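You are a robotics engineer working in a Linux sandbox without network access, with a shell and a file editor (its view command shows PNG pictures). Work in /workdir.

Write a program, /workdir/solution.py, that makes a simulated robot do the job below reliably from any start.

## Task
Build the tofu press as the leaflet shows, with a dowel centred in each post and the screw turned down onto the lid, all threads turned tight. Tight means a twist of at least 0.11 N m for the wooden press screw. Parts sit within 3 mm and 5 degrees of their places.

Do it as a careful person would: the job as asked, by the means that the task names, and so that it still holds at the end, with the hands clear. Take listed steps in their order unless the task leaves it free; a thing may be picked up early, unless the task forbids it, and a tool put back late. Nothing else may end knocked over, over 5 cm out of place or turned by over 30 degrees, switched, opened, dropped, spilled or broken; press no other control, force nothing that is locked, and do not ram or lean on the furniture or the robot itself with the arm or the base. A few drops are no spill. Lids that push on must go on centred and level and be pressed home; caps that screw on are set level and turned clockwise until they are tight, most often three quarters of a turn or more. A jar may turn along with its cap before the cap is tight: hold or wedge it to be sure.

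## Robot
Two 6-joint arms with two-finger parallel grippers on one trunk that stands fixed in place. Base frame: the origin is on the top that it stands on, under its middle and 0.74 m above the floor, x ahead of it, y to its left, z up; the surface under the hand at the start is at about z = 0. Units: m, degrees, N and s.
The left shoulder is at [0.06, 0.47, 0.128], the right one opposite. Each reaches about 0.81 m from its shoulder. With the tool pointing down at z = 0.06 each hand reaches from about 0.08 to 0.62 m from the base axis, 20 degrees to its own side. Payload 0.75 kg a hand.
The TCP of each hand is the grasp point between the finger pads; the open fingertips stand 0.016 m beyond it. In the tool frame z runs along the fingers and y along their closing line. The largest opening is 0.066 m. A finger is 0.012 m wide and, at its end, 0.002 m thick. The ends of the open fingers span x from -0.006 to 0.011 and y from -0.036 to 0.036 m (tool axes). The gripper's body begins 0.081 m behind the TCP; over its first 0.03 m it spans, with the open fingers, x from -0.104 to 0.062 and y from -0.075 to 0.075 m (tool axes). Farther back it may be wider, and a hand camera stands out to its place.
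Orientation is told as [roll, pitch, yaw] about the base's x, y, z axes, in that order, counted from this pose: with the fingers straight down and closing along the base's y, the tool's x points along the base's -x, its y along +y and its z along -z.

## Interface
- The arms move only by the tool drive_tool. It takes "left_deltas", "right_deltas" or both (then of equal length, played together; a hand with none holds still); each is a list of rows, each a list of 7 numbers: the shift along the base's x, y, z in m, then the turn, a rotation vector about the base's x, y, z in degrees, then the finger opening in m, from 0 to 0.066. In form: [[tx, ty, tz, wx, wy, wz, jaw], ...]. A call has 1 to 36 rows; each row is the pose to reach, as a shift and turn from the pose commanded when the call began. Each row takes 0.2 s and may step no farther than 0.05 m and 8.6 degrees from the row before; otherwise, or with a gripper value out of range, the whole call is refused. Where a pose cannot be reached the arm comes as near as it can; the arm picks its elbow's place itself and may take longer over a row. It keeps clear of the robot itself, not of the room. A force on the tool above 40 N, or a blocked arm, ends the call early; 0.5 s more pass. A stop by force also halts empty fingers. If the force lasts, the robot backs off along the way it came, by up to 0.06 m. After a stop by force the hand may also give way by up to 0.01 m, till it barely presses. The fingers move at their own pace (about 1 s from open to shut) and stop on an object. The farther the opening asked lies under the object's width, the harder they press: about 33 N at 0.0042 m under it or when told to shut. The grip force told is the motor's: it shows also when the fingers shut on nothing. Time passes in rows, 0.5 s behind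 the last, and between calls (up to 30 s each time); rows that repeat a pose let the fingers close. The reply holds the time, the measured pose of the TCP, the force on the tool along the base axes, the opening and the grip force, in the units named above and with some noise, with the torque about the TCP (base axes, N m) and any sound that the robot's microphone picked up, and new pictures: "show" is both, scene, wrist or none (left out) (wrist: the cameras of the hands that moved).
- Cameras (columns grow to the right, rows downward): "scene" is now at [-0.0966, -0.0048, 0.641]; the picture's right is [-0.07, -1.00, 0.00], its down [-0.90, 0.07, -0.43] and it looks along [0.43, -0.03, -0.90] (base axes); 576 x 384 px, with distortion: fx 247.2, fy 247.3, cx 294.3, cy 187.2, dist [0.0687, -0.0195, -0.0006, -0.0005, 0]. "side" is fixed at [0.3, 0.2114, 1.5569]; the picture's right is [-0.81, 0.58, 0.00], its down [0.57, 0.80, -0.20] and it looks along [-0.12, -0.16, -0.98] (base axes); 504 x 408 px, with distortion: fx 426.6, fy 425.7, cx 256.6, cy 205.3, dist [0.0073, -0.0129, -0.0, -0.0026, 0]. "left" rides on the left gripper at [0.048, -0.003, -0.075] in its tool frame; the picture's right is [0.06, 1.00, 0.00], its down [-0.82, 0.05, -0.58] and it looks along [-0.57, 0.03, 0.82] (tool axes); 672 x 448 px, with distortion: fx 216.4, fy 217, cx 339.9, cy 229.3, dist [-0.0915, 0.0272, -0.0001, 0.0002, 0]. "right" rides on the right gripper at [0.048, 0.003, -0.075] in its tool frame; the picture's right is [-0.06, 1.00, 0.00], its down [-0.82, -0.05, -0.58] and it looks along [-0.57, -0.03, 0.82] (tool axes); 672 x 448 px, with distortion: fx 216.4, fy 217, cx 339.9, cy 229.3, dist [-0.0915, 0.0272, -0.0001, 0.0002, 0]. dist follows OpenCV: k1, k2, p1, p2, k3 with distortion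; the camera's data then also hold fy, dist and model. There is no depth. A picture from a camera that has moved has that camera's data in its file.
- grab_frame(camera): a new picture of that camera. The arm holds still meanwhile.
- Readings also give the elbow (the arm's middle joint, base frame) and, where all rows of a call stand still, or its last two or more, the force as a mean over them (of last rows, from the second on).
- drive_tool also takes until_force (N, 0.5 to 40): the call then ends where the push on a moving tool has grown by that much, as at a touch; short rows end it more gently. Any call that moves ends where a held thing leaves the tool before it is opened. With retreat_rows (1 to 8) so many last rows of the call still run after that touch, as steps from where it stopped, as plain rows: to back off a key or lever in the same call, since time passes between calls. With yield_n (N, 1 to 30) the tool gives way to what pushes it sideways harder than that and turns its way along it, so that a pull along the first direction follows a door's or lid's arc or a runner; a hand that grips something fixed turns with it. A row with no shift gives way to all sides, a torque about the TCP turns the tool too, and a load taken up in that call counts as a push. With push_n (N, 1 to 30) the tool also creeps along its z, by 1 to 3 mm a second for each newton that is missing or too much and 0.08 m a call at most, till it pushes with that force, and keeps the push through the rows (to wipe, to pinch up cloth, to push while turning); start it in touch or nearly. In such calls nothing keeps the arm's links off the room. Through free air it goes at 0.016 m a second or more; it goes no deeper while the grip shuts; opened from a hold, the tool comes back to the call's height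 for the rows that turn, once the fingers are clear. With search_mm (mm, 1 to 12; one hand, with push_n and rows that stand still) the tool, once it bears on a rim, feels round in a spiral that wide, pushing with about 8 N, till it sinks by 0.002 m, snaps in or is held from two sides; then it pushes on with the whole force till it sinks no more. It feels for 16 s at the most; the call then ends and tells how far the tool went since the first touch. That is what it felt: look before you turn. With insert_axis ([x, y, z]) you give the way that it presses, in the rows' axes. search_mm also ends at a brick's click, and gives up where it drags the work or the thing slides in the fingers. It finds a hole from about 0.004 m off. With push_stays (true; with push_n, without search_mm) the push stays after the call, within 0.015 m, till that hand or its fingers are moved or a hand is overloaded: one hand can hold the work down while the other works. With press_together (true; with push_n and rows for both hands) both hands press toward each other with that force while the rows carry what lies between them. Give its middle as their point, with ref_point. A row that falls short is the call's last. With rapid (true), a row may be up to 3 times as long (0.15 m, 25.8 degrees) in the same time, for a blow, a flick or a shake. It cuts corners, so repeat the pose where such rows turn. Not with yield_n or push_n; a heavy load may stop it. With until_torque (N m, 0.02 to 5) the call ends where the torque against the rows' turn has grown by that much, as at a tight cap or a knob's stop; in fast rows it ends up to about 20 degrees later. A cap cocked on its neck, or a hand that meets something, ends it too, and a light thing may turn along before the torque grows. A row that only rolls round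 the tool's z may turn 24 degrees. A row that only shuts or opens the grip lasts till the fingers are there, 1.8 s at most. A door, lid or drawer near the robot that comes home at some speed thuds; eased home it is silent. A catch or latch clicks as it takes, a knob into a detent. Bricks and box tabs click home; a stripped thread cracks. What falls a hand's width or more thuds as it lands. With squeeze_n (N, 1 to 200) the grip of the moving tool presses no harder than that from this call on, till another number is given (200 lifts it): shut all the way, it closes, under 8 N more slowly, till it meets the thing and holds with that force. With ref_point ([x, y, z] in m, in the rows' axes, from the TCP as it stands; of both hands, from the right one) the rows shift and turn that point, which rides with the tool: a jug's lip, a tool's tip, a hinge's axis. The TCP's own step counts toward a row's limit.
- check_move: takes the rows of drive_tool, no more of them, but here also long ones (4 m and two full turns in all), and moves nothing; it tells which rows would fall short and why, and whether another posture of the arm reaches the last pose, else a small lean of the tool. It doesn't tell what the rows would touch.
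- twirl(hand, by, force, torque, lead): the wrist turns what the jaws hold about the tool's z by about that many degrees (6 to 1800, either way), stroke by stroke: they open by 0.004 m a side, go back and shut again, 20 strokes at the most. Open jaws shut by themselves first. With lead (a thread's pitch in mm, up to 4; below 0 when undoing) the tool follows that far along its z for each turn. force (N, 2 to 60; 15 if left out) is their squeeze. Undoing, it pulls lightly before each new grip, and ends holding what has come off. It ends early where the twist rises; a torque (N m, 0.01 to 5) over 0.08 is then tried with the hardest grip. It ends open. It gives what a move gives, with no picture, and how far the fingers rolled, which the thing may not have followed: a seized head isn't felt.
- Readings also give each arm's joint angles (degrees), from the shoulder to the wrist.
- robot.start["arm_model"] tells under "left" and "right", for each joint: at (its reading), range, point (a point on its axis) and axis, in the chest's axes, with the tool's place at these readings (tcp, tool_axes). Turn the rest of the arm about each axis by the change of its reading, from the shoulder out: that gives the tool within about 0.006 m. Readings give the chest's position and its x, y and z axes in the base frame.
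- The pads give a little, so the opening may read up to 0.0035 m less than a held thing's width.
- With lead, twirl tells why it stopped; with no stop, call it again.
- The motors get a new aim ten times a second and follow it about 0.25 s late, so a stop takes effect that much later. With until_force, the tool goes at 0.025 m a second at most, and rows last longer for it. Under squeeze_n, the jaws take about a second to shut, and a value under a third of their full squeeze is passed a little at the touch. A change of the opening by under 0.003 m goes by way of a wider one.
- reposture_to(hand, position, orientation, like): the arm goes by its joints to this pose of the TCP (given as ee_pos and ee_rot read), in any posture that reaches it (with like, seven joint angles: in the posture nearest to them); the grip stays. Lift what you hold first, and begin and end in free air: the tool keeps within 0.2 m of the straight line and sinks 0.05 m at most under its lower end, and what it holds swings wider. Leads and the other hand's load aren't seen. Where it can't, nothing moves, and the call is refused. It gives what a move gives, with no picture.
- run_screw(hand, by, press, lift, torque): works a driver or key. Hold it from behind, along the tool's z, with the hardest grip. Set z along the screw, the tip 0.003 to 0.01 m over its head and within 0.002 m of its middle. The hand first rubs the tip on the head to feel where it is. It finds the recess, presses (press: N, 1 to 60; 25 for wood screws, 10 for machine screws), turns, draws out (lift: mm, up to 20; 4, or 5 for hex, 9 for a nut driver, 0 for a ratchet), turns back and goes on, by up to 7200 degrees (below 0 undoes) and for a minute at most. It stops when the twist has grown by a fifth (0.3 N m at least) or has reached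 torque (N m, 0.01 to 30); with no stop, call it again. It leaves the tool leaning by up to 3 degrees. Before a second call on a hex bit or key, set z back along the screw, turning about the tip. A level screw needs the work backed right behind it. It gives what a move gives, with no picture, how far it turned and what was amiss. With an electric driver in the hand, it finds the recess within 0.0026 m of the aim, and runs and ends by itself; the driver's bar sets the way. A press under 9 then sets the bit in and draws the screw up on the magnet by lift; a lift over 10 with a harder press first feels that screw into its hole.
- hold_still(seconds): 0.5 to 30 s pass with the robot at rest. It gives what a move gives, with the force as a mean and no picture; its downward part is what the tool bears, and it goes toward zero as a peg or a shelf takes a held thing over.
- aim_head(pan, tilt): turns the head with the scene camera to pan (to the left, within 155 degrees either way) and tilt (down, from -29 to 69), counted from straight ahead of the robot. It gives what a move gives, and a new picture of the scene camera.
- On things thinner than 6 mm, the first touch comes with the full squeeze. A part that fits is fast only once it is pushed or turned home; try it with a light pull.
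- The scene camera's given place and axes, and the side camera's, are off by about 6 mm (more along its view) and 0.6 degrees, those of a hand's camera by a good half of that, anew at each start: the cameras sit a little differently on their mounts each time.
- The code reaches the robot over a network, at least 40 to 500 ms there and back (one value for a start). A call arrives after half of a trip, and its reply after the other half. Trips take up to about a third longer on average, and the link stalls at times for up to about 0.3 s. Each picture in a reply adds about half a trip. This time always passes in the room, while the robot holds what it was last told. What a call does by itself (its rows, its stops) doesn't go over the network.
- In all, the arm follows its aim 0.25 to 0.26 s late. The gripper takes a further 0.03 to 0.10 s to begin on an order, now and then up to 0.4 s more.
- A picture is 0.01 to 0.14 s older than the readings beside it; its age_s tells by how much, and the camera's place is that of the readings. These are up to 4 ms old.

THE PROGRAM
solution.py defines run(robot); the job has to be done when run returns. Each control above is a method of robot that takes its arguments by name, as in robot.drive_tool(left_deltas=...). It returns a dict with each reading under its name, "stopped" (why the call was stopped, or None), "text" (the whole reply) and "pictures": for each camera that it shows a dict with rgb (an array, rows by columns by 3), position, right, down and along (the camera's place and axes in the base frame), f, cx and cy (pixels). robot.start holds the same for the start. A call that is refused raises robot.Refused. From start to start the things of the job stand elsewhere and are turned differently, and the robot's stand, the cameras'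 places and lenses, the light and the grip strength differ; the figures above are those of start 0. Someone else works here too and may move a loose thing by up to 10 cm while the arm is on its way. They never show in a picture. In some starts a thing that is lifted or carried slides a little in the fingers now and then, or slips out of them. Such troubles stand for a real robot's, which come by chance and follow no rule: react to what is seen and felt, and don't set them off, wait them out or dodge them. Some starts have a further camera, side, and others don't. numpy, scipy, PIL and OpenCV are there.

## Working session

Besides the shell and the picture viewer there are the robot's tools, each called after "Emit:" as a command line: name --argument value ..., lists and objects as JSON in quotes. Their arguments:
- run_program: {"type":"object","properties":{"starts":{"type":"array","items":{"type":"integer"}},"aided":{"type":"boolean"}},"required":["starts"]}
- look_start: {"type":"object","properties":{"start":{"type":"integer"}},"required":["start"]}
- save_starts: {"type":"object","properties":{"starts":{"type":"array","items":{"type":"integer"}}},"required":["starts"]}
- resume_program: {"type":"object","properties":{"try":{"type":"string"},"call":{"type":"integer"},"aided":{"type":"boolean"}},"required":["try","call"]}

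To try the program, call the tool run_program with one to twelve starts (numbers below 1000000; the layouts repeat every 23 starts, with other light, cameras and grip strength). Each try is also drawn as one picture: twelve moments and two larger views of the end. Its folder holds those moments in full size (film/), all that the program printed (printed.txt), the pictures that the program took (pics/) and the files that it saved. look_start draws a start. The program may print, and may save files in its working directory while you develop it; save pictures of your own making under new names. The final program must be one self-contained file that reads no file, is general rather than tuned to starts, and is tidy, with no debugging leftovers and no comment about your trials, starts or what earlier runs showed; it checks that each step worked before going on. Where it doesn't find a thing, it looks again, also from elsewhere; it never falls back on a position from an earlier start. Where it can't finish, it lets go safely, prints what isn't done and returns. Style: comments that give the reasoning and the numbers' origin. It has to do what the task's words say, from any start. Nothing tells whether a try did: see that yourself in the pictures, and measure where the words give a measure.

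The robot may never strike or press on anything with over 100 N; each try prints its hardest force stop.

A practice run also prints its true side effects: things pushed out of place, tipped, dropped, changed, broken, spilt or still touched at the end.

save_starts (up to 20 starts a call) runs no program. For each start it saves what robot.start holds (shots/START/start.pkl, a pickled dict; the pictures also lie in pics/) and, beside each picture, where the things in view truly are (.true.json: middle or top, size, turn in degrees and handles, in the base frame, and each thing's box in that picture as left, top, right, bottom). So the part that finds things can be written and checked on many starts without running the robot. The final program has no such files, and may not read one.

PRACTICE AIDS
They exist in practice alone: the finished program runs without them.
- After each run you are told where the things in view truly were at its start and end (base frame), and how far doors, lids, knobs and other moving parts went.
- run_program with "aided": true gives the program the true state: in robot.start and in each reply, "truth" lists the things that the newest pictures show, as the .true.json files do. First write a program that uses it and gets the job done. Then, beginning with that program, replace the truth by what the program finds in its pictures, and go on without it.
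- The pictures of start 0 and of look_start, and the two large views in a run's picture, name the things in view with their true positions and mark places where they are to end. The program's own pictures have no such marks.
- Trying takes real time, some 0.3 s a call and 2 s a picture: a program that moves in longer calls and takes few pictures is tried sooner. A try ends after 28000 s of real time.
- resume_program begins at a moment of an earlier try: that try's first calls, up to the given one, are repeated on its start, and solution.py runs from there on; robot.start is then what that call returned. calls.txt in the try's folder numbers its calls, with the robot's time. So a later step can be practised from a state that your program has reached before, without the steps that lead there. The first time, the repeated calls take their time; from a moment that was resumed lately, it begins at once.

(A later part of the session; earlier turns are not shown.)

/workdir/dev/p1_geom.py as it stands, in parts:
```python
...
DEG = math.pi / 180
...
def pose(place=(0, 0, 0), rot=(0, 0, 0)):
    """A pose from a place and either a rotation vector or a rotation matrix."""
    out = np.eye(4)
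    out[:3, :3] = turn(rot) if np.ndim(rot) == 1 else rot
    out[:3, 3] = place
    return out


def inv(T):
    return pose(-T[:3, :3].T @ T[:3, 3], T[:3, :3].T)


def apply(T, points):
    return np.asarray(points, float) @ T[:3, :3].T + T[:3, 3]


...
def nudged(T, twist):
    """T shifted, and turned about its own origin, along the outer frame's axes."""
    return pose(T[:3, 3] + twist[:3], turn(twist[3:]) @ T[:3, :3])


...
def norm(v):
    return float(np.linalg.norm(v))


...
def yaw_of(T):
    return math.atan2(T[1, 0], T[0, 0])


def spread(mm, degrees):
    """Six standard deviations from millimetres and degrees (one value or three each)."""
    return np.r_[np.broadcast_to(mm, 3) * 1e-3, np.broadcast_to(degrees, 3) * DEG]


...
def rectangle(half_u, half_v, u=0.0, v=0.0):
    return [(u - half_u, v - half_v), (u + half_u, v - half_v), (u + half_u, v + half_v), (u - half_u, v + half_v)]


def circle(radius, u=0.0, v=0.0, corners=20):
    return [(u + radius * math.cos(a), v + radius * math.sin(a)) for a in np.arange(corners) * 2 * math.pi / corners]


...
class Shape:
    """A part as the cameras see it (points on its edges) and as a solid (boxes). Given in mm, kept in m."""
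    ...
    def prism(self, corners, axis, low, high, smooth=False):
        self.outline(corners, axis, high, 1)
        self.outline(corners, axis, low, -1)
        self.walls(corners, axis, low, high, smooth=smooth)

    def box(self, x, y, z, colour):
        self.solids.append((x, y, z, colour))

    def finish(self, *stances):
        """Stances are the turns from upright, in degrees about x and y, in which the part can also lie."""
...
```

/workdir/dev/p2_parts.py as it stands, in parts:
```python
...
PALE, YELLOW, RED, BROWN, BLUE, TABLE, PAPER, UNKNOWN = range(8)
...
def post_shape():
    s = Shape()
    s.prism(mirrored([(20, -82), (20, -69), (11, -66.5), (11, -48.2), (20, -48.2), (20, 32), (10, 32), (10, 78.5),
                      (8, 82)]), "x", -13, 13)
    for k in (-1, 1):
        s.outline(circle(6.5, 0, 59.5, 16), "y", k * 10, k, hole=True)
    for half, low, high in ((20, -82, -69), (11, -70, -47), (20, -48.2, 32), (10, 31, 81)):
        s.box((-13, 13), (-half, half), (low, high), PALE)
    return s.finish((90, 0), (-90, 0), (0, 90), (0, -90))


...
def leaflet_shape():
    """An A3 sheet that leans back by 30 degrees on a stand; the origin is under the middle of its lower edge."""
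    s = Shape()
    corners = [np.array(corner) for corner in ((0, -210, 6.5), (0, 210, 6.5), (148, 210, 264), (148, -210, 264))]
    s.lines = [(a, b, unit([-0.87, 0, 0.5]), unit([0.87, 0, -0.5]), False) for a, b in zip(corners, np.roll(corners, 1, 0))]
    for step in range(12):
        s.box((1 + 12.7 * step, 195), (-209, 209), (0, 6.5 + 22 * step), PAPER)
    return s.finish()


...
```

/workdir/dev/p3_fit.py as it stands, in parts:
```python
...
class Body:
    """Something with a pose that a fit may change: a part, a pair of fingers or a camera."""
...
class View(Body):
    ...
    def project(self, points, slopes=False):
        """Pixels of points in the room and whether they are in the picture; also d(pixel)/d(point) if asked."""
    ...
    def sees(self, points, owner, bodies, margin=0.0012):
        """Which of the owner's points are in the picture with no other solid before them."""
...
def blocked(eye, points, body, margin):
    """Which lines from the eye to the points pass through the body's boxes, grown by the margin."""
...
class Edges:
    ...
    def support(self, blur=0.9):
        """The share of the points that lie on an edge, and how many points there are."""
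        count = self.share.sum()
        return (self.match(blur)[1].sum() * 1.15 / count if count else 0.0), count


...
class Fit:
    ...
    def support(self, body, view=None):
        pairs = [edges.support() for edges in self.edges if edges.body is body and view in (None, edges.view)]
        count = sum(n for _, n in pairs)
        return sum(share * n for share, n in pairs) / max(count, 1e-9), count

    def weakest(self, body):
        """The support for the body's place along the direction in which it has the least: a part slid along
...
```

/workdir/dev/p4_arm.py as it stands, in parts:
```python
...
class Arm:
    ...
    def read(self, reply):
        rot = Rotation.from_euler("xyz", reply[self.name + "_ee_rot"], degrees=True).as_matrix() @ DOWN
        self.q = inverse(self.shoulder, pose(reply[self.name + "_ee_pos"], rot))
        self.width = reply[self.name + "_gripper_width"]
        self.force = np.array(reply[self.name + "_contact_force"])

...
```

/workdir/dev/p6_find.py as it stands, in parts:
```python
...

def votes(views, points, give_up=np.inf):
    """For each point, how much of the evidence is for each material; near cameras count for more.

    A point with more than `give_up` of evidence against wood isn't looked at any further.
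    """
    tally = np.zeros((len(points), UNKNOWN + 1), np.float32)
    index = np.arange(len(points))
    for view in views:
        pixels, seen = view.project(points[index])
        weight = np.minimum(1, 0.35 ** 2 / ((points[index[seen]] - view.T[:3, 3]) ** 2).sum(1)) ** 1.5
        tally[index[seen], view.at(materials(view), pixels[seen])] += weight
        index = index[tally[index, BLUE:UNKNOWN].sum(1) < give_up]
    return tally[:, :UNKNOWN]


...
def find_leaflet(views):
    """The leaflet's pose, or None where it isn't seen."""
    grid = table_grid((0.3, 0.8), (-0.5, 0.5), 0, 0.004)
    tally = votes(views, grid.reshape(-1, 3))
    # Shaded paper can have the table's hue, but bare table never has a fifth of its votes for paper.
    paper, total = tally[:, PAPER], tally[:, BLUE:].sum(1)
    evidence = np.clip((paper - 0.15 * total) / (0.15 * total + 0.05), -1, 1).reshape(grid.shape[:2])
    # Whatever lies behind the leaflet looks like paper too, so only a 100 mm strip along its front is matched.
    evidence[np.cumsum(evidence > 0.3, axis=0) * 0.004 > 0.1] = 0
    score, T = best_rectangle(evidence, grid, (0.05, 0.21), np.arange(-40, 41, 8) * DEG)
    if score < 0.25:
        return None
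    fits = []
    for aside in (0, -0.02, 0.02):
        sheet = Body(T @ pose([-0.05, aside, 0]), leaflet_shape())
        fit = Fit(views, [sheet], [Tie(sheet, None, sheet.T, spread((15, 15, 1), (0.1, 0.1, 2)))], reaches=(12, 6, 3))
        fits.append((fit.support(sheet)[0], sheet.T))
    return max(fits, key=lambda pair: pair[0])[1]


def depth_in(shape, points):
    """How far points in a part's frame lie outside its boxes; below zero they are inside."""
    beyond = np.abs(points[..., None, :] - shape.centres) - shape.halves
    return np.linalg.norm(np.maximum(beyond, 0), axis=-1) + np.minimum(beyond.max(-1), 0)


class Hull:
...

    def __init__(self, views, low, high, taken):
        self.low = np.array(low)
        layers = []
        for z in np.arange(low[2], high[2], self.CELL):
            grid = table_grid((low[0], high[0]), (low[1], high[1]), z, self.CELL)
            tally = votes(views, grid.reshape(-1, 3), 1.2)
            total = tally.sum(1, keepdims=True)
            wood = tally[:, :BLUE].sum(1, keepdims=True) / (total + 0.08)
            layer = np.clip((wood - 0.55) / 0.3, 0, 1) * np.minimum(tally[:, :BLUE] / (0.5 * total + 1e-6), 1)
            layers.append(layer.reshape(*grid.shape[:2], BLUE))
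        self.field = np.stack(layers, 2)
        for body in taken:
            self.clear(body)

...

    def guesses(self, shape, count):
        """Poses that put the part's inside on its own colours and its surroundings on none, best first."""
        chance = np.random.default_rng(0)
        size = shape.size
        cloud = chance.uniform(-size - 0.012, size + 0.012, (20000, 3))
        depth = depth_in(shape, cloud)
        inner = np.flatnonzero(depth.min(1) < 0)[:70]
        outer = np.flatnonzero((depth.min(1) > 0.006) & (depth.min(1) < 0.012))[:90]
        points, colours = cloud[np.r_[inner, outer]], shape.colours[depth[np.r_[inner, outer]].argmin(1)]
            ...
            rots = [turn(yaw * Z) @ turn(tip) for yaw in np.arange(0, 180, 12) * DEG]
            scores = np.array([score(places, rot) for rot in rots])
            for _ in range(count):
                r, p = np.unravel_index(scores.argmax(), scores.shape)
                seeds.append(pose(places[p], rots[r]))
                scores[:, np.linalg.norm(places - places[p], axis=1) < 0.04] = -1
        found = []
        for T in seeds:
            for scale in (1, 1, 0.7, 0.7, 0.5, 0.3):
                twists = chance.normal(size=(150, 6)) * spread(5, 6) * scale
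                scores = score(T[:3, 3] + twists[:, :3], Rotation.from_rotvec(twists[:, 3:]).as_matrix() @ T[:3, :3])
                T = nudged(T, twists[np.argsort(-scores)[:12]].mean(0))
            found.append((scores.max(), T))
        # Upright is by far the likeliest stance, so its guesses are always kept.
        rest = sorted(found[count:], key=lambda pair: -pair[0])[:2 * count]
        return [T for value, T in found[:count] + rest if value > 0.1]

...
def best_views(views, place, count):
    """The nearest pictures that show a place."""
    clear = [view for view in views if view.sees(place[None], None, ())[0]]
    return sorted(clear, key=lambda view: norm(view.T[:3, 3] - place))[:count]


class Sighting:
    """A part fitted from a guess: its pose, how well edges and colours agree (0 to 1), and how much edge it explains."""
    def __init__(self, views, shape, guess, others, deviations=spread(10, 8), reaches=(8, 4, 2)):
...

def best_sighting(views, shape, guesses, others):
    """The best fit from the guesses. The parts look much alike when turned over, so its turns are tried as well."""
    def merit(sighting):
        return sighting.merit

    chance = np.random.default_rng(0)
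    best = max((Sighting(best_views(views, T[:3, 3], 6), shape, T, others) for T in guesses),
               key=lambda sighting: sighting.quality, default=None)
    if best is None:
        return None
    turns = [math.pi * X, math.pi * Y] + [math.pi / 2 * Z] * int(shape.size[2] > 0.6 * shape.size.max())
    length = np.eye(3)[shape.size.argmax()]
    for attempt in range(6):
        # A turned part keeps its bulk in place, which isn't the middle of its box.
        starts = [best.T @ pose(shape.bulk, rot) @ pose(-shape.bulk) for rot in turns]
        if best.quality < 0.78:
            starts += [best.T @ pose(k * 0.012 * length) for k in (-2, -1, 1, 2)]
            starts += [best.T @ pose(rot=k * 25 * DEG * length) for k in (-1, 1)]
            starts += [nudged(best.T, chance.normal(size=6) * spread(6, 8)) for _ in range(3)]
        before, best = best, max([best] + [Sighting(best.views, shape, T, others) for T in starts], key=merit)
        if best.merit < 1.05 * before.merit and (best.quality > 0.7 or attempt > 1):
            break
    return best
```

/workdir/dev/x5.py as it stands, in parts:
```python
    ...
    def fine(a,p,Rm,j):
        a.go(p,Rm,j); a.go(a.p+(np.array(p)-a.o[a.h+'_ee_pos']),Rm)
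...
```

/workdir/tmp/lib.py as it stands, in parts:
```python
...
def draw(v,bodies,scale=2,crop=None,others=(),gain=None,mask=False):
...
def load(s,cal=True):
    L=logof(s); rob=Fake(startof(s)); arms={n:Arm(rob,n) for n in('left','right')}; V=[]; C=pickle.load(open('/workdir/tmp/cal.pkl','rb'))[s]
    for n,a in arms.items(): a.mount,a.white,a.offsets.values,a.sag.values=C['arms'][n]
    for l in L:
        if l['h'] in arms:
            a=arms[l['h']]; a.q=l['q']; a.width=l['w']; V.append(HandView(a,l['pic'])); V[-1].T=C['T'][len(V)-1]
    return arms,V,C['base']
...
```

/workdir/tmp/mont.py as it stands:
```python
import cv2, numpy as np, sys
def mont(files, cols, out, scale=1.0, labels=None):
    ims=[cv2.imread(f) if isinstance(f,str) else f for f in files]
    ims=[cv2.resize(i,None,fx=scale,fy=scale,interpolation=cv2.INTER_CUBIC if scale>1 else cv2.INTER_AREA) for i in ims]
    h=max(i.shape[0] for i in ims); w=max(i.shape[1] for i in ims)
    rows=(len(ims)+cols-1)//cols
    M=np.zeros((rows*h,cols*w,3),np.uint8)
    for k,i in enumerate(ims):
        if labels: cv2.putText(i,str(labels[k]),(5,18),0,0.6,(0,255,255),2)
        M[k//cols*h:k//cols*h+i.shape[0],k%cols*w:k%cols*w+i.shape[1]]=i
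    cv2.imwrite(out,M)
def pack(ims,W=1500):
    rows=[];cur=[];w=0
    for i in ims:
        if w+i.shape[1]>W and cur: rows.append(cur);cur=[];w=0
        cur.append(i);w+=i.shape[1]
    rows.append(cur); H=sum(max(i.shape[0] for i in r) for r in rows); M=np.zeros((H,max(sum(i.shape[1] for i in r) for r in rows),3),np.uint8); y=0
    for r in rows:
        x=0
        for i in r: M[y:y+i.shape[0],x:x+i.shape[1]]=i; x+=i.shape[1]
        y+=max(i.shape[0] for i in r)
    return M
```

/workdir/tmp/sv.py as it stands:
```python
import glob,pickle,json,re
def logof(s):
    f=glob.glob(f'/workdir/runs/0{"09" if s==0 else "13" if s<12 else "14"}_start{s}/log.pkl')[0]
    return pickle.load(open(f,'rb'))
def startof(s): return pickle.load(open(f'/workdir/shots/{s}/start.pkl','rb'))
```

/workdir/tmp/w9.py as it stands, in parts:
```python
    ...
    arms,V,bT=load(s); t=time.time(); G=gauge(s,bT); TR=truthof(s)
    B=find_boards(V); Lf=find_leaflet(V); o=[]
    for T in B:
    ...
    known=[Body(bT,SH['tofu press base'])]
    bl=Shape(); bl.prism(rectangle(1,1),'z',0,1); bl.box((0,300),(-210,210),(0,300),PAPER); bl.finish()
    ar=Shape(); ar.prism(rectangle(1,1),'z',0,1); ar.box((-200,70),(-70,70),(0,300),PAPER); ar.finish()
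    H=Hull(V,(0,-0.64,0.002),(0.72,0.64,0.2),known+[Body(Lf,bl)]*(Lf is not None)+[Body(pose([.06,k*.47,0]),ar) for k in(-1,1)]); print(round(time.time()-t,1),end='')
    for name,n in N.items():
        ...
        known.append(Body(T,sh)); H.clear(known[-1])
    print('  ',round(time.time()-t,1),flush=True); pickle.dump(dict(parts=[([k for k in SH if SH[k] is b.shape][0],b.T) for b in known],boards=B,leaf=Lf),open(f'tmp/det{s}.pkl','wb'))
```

View /workdir/tmp/a.png

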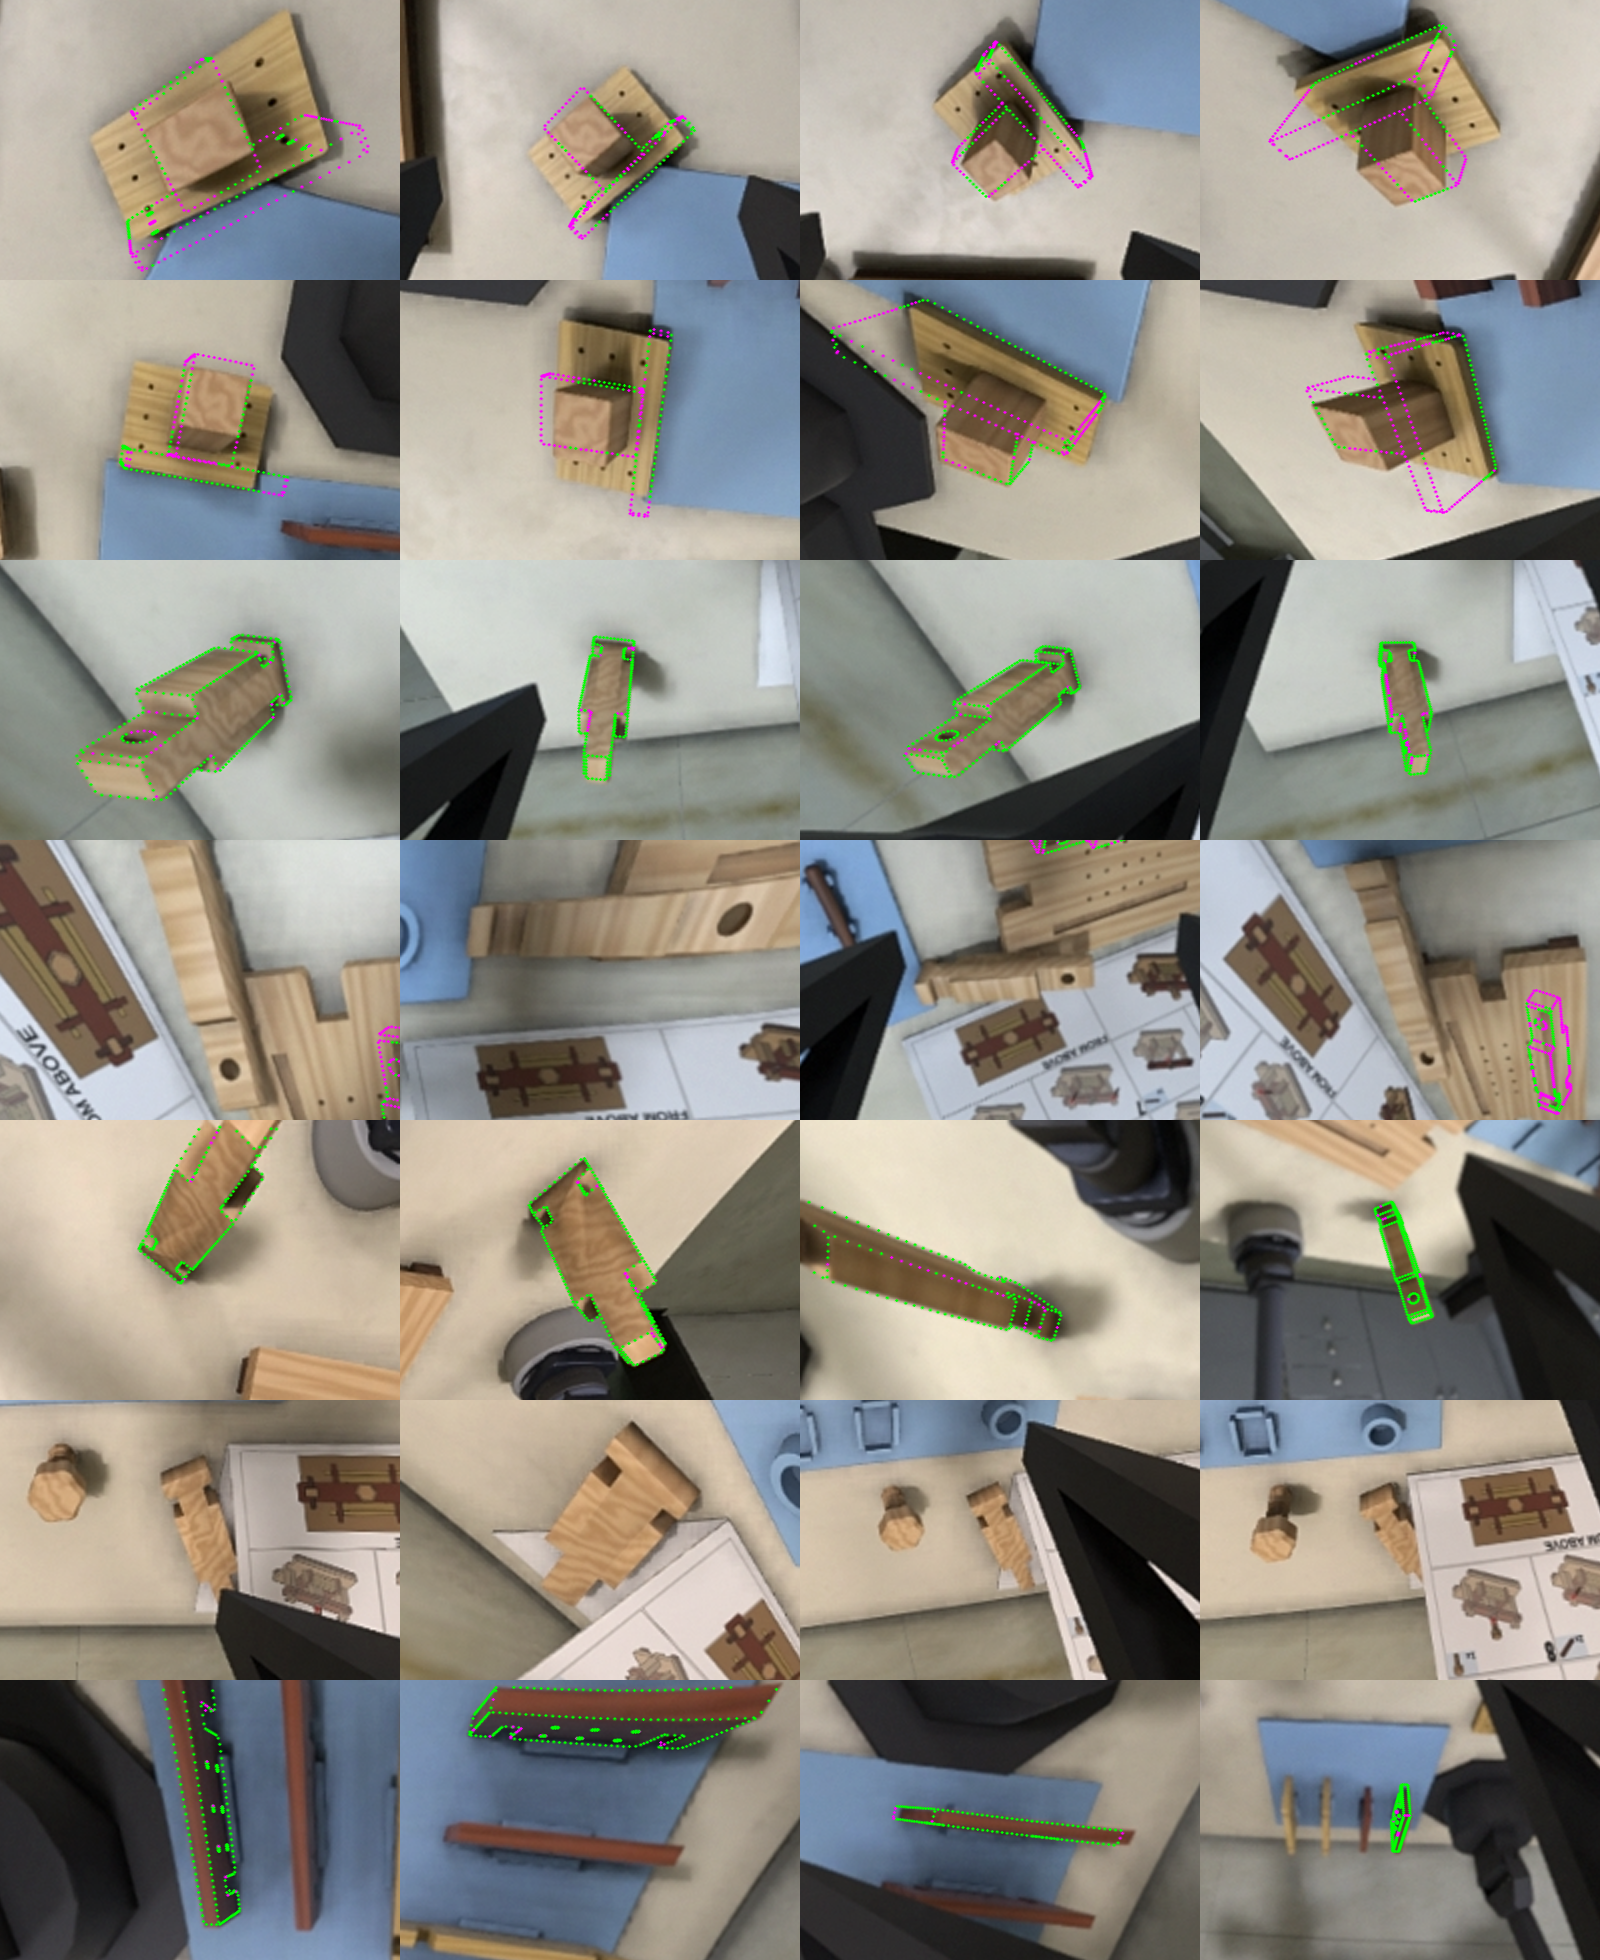

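```bash
cd /workdir; python3 - <<'E'
s=open('dev/p6_find.py').read()
a=s.index("        self.field = np.stack(layers, 2)"); b=s.index("    def guesses")
s=s[:a]+'''        self.field, self.views = np.stack(layers, 2), views
        self.cells = tuple(np.argwhere(self.field.max(-1) > 0).T)
        self.points, self.wood = self.low + np.transpose(self.cells) * self.CELL, self.field[self.cells]
        self.fresh = np.array([view.sees(self.points, None, ()) for view in views])
        self.seen = self.fresh.sum(0)
        for body in taken:
            self.clear(body)

    def clear(self, body):
        """Takes away a known body, and most of the space that looks like wood only because the body is behind it."""
        self.wood[depth_in(body.shape, apply(inv(body.T), self.points)).min(-1) < 0.005] = 0
        for view, fresh in zip(self.views, self.fresh):
            index, eye = np.flatnonzero(fresh & self.wood.any(1)), view.T[:3, 3]
            fresh[index] = ~blocked(eye, eye + 3 * (self.points[index] - eye), body, 0.003)
        self.field[self.cells] = self.wood * np.clip(self.fresh.sum(0) / (0.35 * self.seen + 1e-6), 0.1, 1)[:, None]

'''+s[b:]
a=s.index("def best_sighting")
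s=s[:a]+'''def improve(best, shape, others):
    """Tries a fit's look-alikes: the part turned over, slid along its length or rolled about it."""
    chance, length = np.random.default_rng(0), np.eye(3)[shape.size.argmax()]
    turns = [math.pi * X, math.pi * Y] + [math.pi / 2 * Z] * int(shape.size[2] > 0.6 * shape.size.max())
    for _ in range(5):
        # A turned part keeps its bulk in place, which isn't the middle of its box.
        starts = [best.T @ pose(shape.bulk, rot) @ pose(-shape.bulk) for rot in turns]
        if best.quality < 0.75:
            starts += [best.T @ pose(k * 0.012 * length) for k in (-2, -1, 1, 2)]
            starts += [best.T @ pose(rot=k * 25 * DEG * length) for k in (-1, 1)]
            starts += [nudged(best.T, chance.normal(size=6) * spread(6, 8)) for _ in range(3)]
        rival = max((Sighting(best.views, shape, T, others) for T in starts), key=lambda sighting: sighting.merit)
        if rival.merit < best.merit + 0.05 * abs(best.merit):
            break
        best = rival
    return best


def best_sighting(views, shape, guesses, others):
    """The best fit that the guesses lead to, or None."""
    first = [Sighting(best_views(views, T[:3, 3], 6), shape, T, others) for T in guesses]
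    found = []
    for sighting in sorted(first, key=lambda sighting: -sighting.quality)[:6]:
        found.append(improve(sighting, shape, others))
        if found[-1].quality > 0.62:
            break
    return max(found, key=lambda sighting: sighting.quality, default=None)
'''
open('dev/p6_find.py','w').write(s)
s=open('dev/p2_parts.py').read()
s=s.replace('''    for step in range(12):
        s.box((1 + 12.7 * step, 195), (-209, 209), (0, 6.5 + 22 * step), PAPER)
''','''    s.box((0, 195), (-210, 210), (0, 5), PAPER)
    for step in np.arange(20) / 20:
        s.box((148 * step + 1, 148 * step + 12), (-210, 210), (258 * step, 258 * step + 13), PAPER)
''')
open('dev/p2_parts.py','w').write(s)
s=open('tmp/w9.py').read()
s=s.replace("    bl=Shape(); bl.prism(rectangle(1,1),'z',0,1); bl.box((0,300),(-210,210),(0,300),PAPER); bl.finish()\n","    known.append(Body(Lf,leaflet_shape()))\n").replace("known+[Body(Lf,bl)]*(Lf is not None)","known").replace("for b in known],","for b in known if b is not known[1]],")
open('tmp/w9.py','w').write(s)
E
python3 tmp/w9.py 3 5 9 > tmp/o1.txt 2>&1 & python3 tmp/w9.py 18 19 10 > tmp/o2.txt 2>&1; wait; cat tmp/o1.txt tmp/o2.txt | sed 's/leaf \[[^]]*\]//'
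cat > tmp/w13.py <<'E'
exec(open('/workdir/tmp/lib.py').read())
arms,V,bT=load(9); D=pickle.load(open(f'tmp/det9.pkl','rb')); b=Body(D['leaf'],leaflet_shape()); print(D['leaf'][:3,3],yaw_of(D['leaf'])/DEG)
mont([draw(V[k],[b],1.2)[:400] for k in (12,15,17,18)],2,'tmp/a.png')
E
python3 tmp/w13.py
```

```text
3  0  20.4 beam 0.73 lid 0.89 long 0.82  0.80 short 0.75  0.73 post 0.75  0.86 screw 0.88 dowel 0.88  0.87   61.4
5  0  18.7 beam 0.84 lid 0.83 long 0.80  0.79 short 0.82  0.81 post 0.82  0.44 BAD[e264 tilt 93/62 dy 89] screw 0.85 dowel 0.91  0.87   76.0
9  14.3 beam 0.82 lid 0.86 long 0.82  0.80 short 0.81  0.79 post 0.83  0.33 BAD[e353 tilt 91/0 dy -61] screw 0.89 dowel 0.90  0.90   54.8
18  0  19.6 beam 0.79 lid 0.86 long 0.77  0.76 short 0.78  0.80 post 0.85  0.80 screw 0.86 dowel 0.89  0.87   60.0
19  0  20.4 beam 0.79 lid 0.85 long 0.76  0.68 short 0.70  0.70 BAD[e2 tilt 4/0 dy -0] post 0.78  0.81 screw 0.84 dowel 0.89  0.87   65.2
10  0  15.6 beam 0.74 lid 0.84 long 0.74  0.69 short 0.65  0.60 post 0.79  0.76 screw 0.79 dowel 0.89  0.87   64.9
[0.53 0.   0.  ] 1.4128012691048046
```

View /workdir/tmp/a.png

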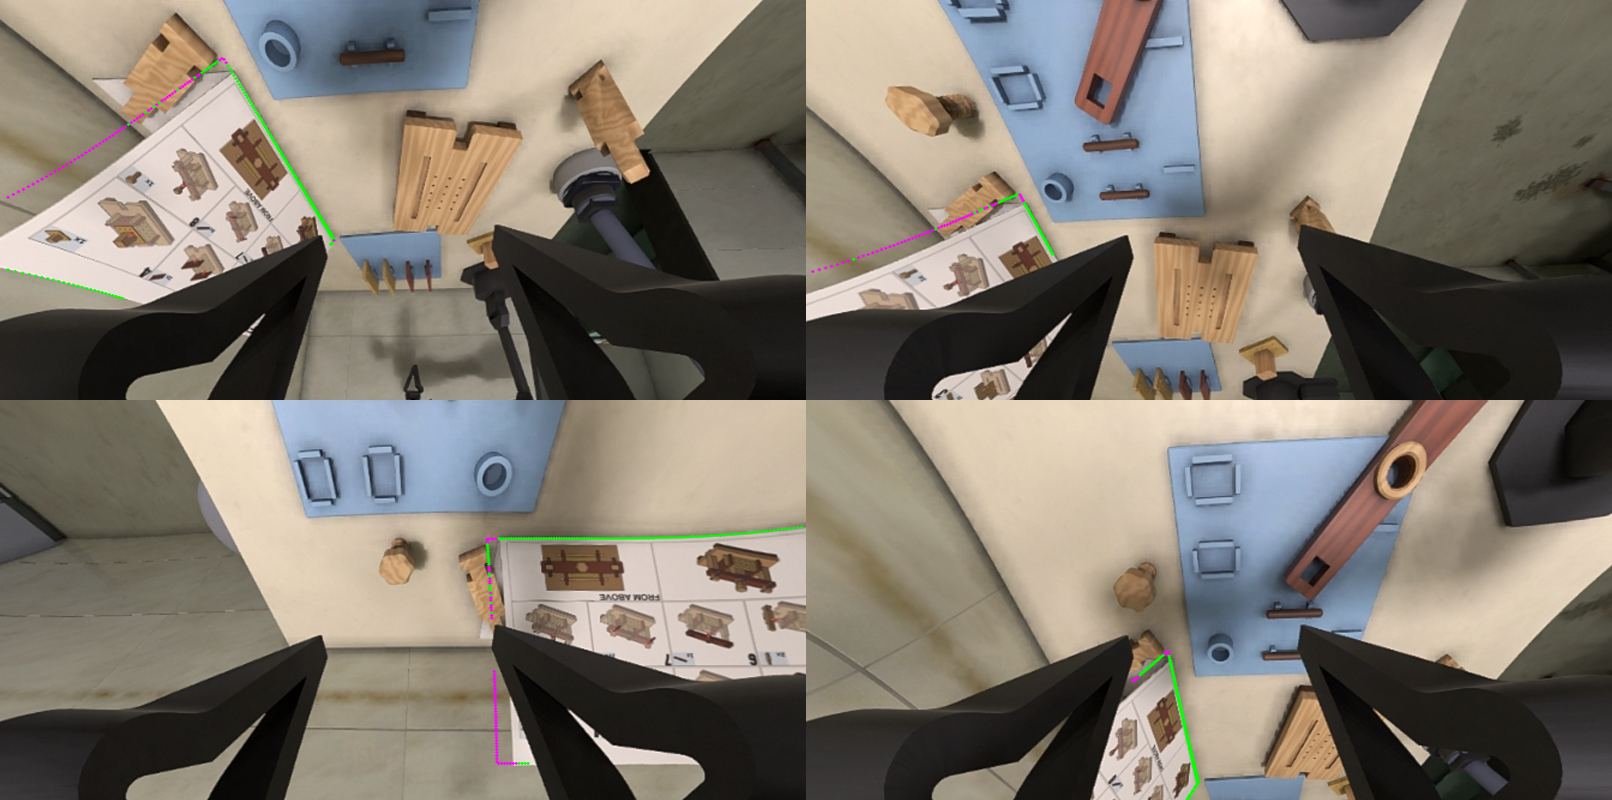

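```bash
cd /workdir; python3 - <<'E'
s=open('dev/p6_find.py').read()
s=s.replace('''def votes(views, points, give_up=np.inf):''','''def behind_sheet(leaflet, eye, points):
    """Which points the leaflet's sheet hides from the eye."""
    to_sheet = inv(leaflet.T @ pose(0.0065 * Z, -60 * DEG * Y))
    eye, points = apply(to_sheet, eye), apply(to_sheet, points)
    meet = eye + (points - eye) * (eye[2] / (eye[2] - points[:, 2:] + 1e-9))
    return (eye[2] * points[:, 2] < 0) & (np.abs(meet[:, 0] - 0.145) < 0.156) & (np.abs(meet[:, 1]) < 0.215)


def votes(views, points, give_up=np.inf, leaflet=None):''')
s=s.replace('''        pixels, seen = view.project(points[index])
''','''        pixels, seen = view.project(points[index])
        if leaflet:
            seen &= ~behind_sheet(leaflet, view.T[:3, 3], points[index])
''')
s=s.replace("def __init__(self, views, low, high, taken):","def __init__(self, views, low, high, taken, leaflet):").replace("votes(views, grid.reshape(-1, 3), 1.2)","votes(views, grid.reshape(-1, 3), 1.2, leaflet)")
s=s.replace("for aside in (0, -0.02, 0.02):","for aside in (0, -0.015, 0.015, -0.03, 0.03):").replace("fits.append((fit.support(sheet)[0], sheet.T))","fits.append((fit.weakest(sheet), sheet))").replace('''"""The leaflet's pose, or None''','''"""The leaflet, or None''')
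s=s.replace("for scale in (1, 1, 0.7, 0.7, 0.5, 0.3):","for scale in (1.5, 1.2, 1, 0.7, 0.7, 0.5, 0.3):")
open('dev/p6_find.py','w').write(s)
s=open('dev/p2_parts.py').read()
s=s.replace("return s.finish((90, 0), (-90, 0), (0, 90), (0, -90))","return s.finish((90, 0), (-90, 0), (0, 90), (0, -90), (60, 0), (-60, 0), (0, 60), (0, -60))")
open('dev/p2_parts.py','w').write(s)
s=open('tmp/w9.py').read()
s=s.replace("Lf=find_leaflet(V); o=[]","LB=find_leaflet(V); Lf=LB.T; o=[]").replace("known.append(Body(Lf,leaflet_shape()))","known.append(LB)").replace("for k in(-1,1)]); print","for k in(-1,1)],LB); print")
open('tmp/w9.py','w').write(s)
E
python3 -m cProfile -s tottime tmp/w9.py 9 > tmp/o1.txt 2>&1 & python3 tmp/w9.py 5 > tmp/o2.txt 2>&1; wait; head -24 tmp/o1.txt | cut -c1-200; cat tmp/o2.txt
```

```text
9  18.3 beam 0.82 lid 0.86 long 0.81  0.81 short 0.81  0.79 post 0.83  0.88 screw 0.89 dowel 0.90  0.90   56.1
         6476671 function calls (6456711 primitive calls) in 58.011 seconds

   Ordered by: internal time

   ncalls  tottime  percall  cumtime  percall filename:lineno(function)
    26492    7.873    0.000   11.162    0.000 p3_fit:28(project)
   154001    6.438    0.000    6.438    0.000 {method 'reduce' of 'numpy.ufunc' objects}
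     1800    3.434    0.002    5.725    0.003 p6_find:165(score)
       42    2.660    0.063    9.379    0.223 p6_find:42(votes)
    10140    2.569    0.000    3.430    0.000 p3_fit:68(blocked)
     1800    2.132    0.001    2.132    0.001 {method 'take' of 'numpy.ndarray' objects}
     3288    2.055    0.001   10.635    0.003 p3_fit:84(__init__)
    15244    1.967    0.000    8.523    0.001 p3_fit:119(match)
       26    1.946    0.075    4.258    0.164 p6_find:115(depth_in)
    82111    1.925    0.000    2.060    0.000 shape_base.py:380(stack)
    19398    1.709    0.000    2.352    0.000 _linalg.py:2623(norm)
       33    1.643    0.050    1.643    0.050 {built-in method scipy.ndimage._nd_image.correlate1d}
       84    1.421    0.017    1.421    0.017 {filter2D}
    38107    1.198    0.000    1.233    0.000 p1_geom:39(apply)
    38499    1.173    0.000    1.562    0.000 _index_tricks_impl.py:344(__getitem__)
    26364    1.054    0.000    3.287    0.000 numeric.py:1556(cross)
      800    0.943    0.001    1.617    0.002 p6_find:34(behind_sheet)
     2052    0.903    0.000   15.013    0.007 p3_fit:166(step)
5 leaf [1. 0.] 0  19.2 beam 0.84 lid 0.83 long 0.80  0.79 short 0.79  0.80 post 0.83  0.82 screw 0.85 dowel 0.91  0.90   44.2
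```

```bash
cd /workdir
(python3 tmp/w9.py $(seq 0 22) > tmp/o1.txt 2>&1 &) 
cat > tmp/w14.py <<'E'
exec(open('/workdir/tmp/lib.py').read())
ims=[]
for s,side in ((15,-1),(19,-1),(12,-1),(13,1)):
    arms,V,bT=load(s); D=pickle.load(open(f'tmp/det{s}.pkl','rb')); B=[T for T in D['boards'] if T[1,3]*side>0][0]
    if B[1,0]>0: B=B@pose(rot=Z*math.pi)
    for z in ((0.0,) if side<0 else (0.0,)):
        g=np.mgrid[-.16:.16:.0004,-.14:.14:.0004,z:z+1e-6][...,0].transpose(1,2,0); P=apply(B,g.reshape(-1,3))
        c=B[:3,3]; vs=sorted([v for v in V if v.sees(P[::997],None,()).mean()>.8],key=lambda v:norm(v.T[:2,3]-c[:2])); v=vs[0]; print(s,apply(inv(B),v.T[:3,3])*1e3)
        px=v.project(P)[0].reshape(*g.shape[:2],2).astype(np.float32); im=cv2.remap(v.rgb[...,::-1],px,None,cv2.INTER_CUBIC)
        for u in range(-140,160,20): cv2.putText(im,str(u),(0,int((u+160)/.4)+4),0,.4,(0,0,255)); cv2.line(im,(30,int((u+160)/.4)),(40,int((u+160)/.4)),(0,0,255))
        for w in range(-120,140,20): cv2.putText(im,str(w),(int((w+140)/.4)-12,12),0,.4,(0,0,255)); cv2.line(im,(int((w+140)/.4),14),(int((w+140)/.4),24),(0,0,255))
        for u in range(-140,160,20):
            for w in range(-120,140,20): cv2.circle(im,(int((w+140)/.4),int((u+160)/.4)),1,(0,0,255),-1)
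        ims.append(im)
mont(ims,2,'tmp/a.png')
E
python3 tmp/w14.py
```

```text
15 [  6.79 -78.49 383.93]
19 [ 95.72 -34.53 386.12]
12 [ 47.42 -87.85 388.07]
13 [ 20.7  -67.31 384.17]
```

View /workdir/tmp/a.png

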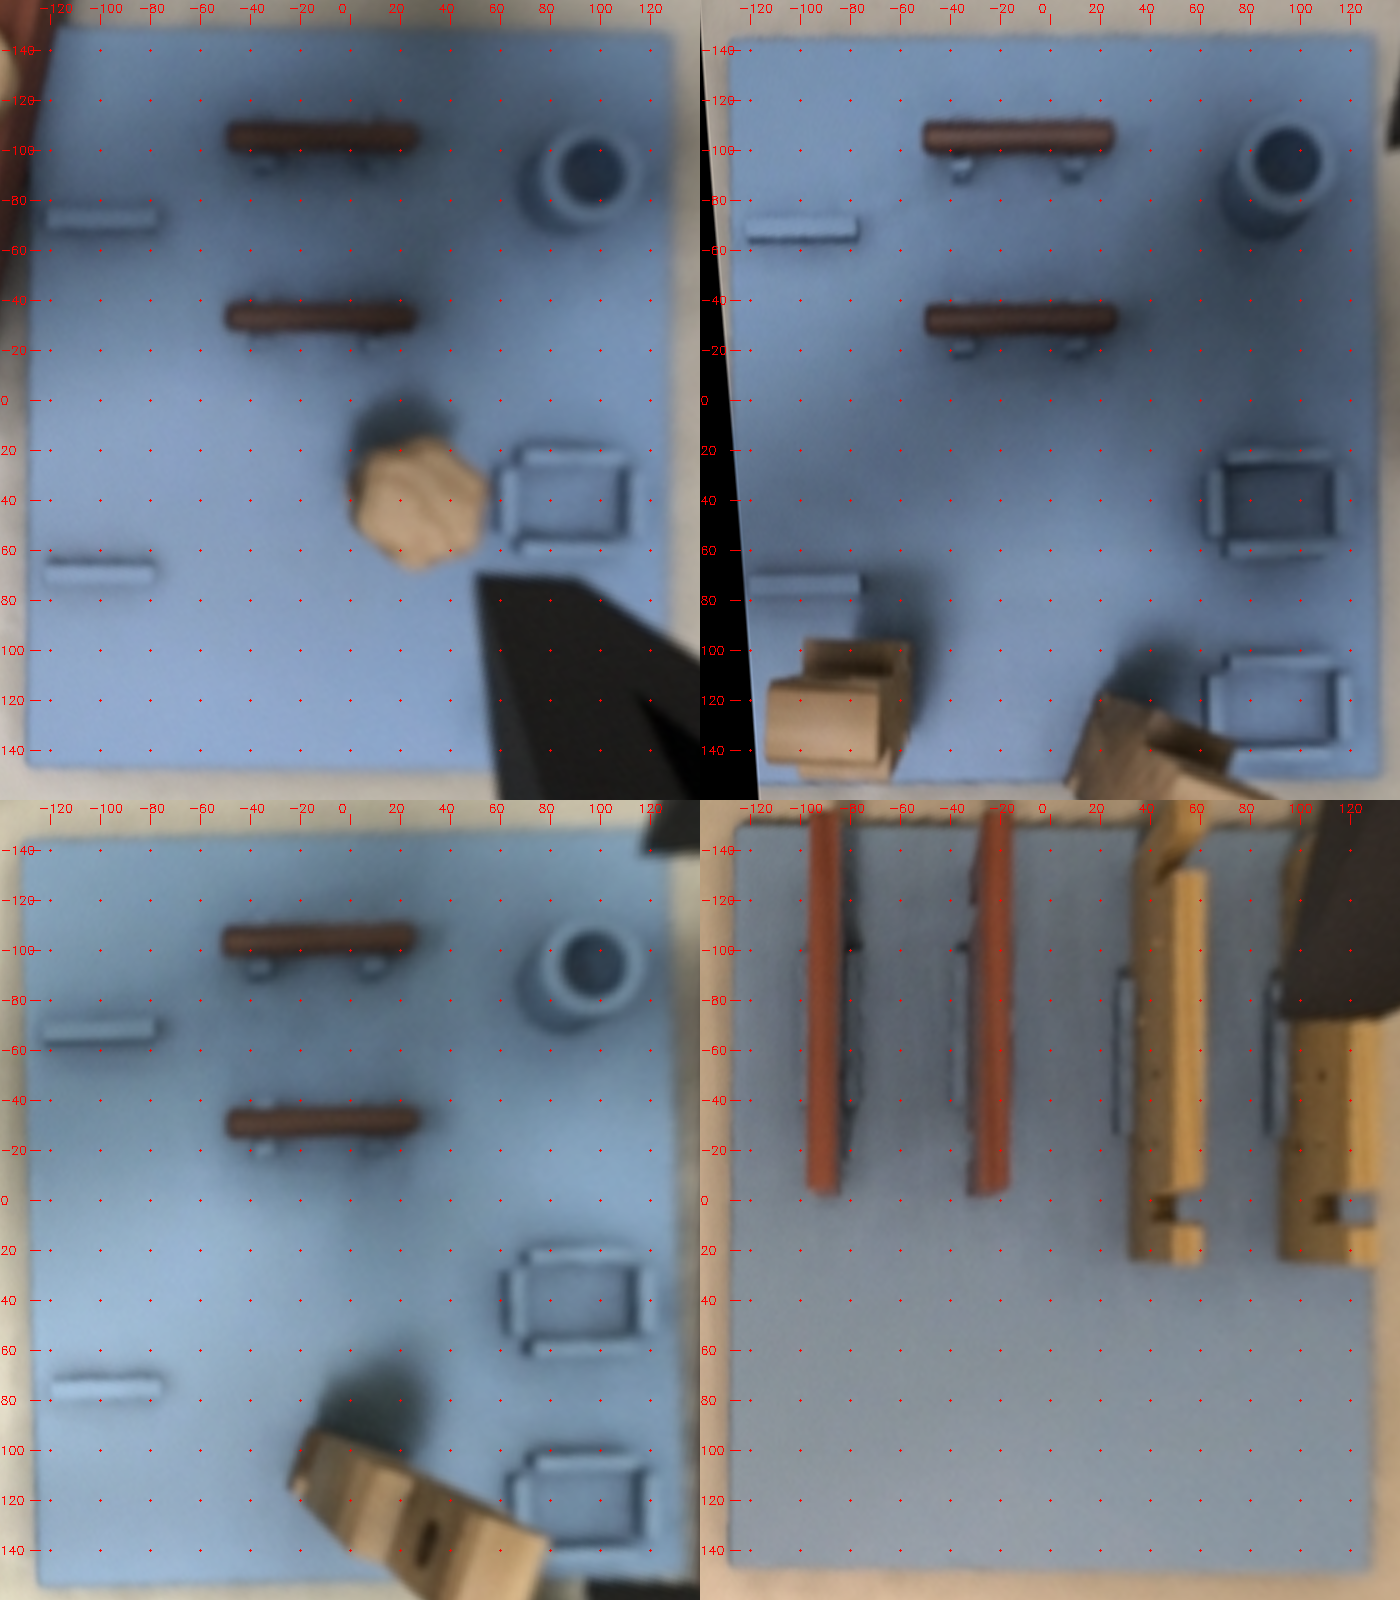

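```bash
cd /workdir; cat > tmp/w1.py <<'E'
import pickle,numpy as np,glob
np.set_printoptions(precision=2,suppress=True,linewidth=220)
D=np.pi/180
for f in ('runs/013_start1','runs/014_start15','runs/014_start20'):
    F=pickle.load(open(f+'/fine.pkl','rb'))
    for a in('left','right'):
      for k in (0,1,2):
        A=np.array([dq/D for h,kk,it,dq,g in F if h==a and kk==k and it<5]); print(f[-2:],a[0],k,' | '.join(' '.join(f'{x:5.2f}' for x in A[:,j]) for j in range(6)))
E
python3 tmp/w1.py; grep -n "drive_tool" runs/014_start15/calls.txt | sed -n 30,36p | cut -c1-260
```

```text
t1 l 0  0.07  0.09  0.11  0.03 -0.10 | -0.09  0.01  0.07  0.05 -0.00 |  0.25  0.08 -0.09 -0.08 -0.02 |  0.19 -0.26 -0.27  0.06 -0.01 | -0.33 -0.05  0.05  0.14  0.05 | -0.03 -0.05 -0.04 -0.26 -0.16
t1 l 1 -0.16  0.01  0.25  0.22 -0.23 |  0.33  0.12 -0.16 -0.25 -0.12 | -0.39 -0.25  0.13  0.17  0.06 |  0.21  0.06 -0.47  0.07  0.08 |  0.17  0.08 -0.10  0.03  0.12 |  0.04  0.25  0.11 -0.05 -0.24
t1 l 2  0.03  0.04  0.05  0.03  0.04 |  0.01  0.21  0.20  0.13 -0.08 |  0.02 -0.02  0.01 -0.07  0.07 |  0.22 -0.17 -0.12  0.33 -0.12 | -0.22  0.23  0.30  0.03 -0.03 | -0.18  0.10  0.09 -0.43  0.03
t1 r 0  0.08 -0.03 -0.06 -0.09 -0.08 |  0.10  0.11  0.09  0.06  0.07 | -0.43 -0.32 -0.33 -0.29 -0.07 |  0.11 -0.05 -0.15  0.20  0.04 |  0.01 -0.20  0.34  0.38 -0.04 |  0.15  0.10 -0.27 -0.09  0.29
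t1 r 1 -0.06  0.05  0.08  0.11  0.06 |  0.34 -0.23  0.00  0.14  0.07 | -0.21  0.31 -0.10 -0.23  0.18 | -0.08 -0.04 -0.06 -0.07  0.01 | -0.09 -0.23  0.38  0.04 -0.17 |  0.30 -0.15 -0.02  0.39  0.30
t1 r 2 -0.05 -0.04 -0.05 -0.06 -0.06 |  0.07  0.01 -0.00  0.02 -0.00 |  0.40  0.17 -0.08 -0.20 -0.19 |  0.03 -0.20 -0.06 -0.07 -0.07 | -0.42  0.11 -0.12  0.19  0.20 | -0.17  0.14  0.09  0.13  0.13
15 l 0  0.05  0.06  0.00 -0.02 -0.06 |  0.14  0.12  0.06 -0.11 -0.13 | -0.08 -0.08 -0.02  0.09  0.08 | -0.18  0.03  0.26  0.14 -0.17 |  0.27 -0.25  0.10 -0.12 -0.06 |  0.06  0.05 -0.17 -0.16  0.11
15 l 1 -0.02 -0.02  0.01  0.03  0.01 |  0.31  0.15  0.07 -0.14  0.01 | -0.11 -0.05  0.01  0.00 -0.01 |  0.16  0.02 -0.29  0.05  0.06 | -0.07  0.32  0.27 -0.24  0.17 | -0.08  0.07 -0.10 -0.11  0.22
15 l 2 -0.10 -0.01 -0.00 -0.01 -0.05 |  0.04  0.09  0.00  0.01 -0.01 | -0.23  0.07  0.17 -0.23 -0.24 |  0.03  0.02  0.16  0.13  0.23 |  0.30 -0.16 -0.12  0.18  0.06 | -0.17 -0.01 -0.01 -0.06 -0.20
15 r 0  0.12  0.11 -0.07  0.06  0.06 | -0.03  0.03  0.17  0.11  0.08 |  0.04 -0.09 -0.08  0.04  0.03 |  0.04 -0.33  0.04 -0.04 -0.07 | -0.15 -0.04  0.33  0.11  0.14 | -0.16  0.17  0.03  0.14 -0.06
15 r 1 -0.20  0.16  0.06  0.06 -0.06 | -0.05 -0.15 -0.19 -0.09  0.13 | -0.06  0.18  0.20  0.05 -0.07 |  0.39 -0.21 -0.17 -0.20  0.35 | -0.06 -0.16 -0.01  0.14 -0.26 | -0.39 -0.01  0.01  0.25  0.05
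15 r 2 -0.09 -0.06  0.15  0.15  0.15 |  0.28  0.09 -0.09 -0.17  0.16 | -0.22 -0.11  0.01  0.20 -0.04 | -0.06 -0.20 -0.17 -0.13 -0.10 |  0.06 -0.03  0.03 -0.16  0.10 | -0.03 -0.01 -0.10  0.19  0.24
20 l 0  0.04  0.07 -0.10 -0.11 -0.03 | -0.03  0.14  0.09  0.08  0.08 |  0.27 -0.09 -0.03 -0.03 -0.06 | -0.05 -0.10  0.21  0.22 -0.17 | -0.08  0.02  0.21  0.22  0.20 |  0.11  0.12 -0.19 -0.20 -0.11
20 l 1  0.00  0.03 -0.01  0.09  0.11 |  0.27  0.19 -0.15 -0.01  0.19 | -0.51 -0.39 -0.07  0.09 -0.45 |  0.18  0.08 -0.23 -0.08  0.30 |  0.04  0.03 -0.14  0.27  0.11 |  0.03  0.06  0.06  0.52 -0.19
20 l 2 -0.21 -0.12 -0.02 -0.03 -0.00 |  0.19  0.14  0.18  0.13 -0.22 | -0.67  0.00 -0.05  0.02  0.08 |  0.15  0.02  0.21  0.21 -0.28 |  0.11 -0.25  0.01 -0.01  0.16 | -0.47 -0.11 -0.06 -0.06 -0.04
20 r 0 -0.00  0.01  0.18  0.03  0.01 |  0.00  0.12  0.12  0.16  0.10 | -0.13 -0.12 -0.09 -0.16 -0.12 | -0.10  0.17 -0.18  0.21  0.07 | -0.19  0.02  0.28  0.38  0.01 | -0.19 -0.14  0.18 -0.07  0.18
20 r 1 -0.09  0.03  0.02  0.09  0.06 | -0.03 -0.17 -0.10  0.04  0.02 | -0.10  0.14  0.11 -0.35  0.09 | -0.16 -0.15  0.61  0.05 -0.05 |  0.15 -0.06  0.03  0.31 -0.05 | -0.02  0.07 -0.35  0.31  0.22
20 r 2 -0.03 -0.05 -0.04 -0.03 -0.03 |  0.39 -0.08 -0.09 -0.01  0.05 | -0.10  0.01  0.39 -0.15 -0.17 |  0.03 -0.16 -0.02 -0.01 -0.02 |  0.10 -0.07 -0.05  0.42  0.16 | -0.28 -0.01  0.01 -0.02  0.26
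32:32 92.8 s drive_tool
35:35 96.9 s drive_tool
36:36 97.7 s drive_tool
37:37 98.4 s drive_tool
38:38 99.2 s drive_tool
39:39 99.9 s drive_tool
40:40 100.7 s drive_tool
```

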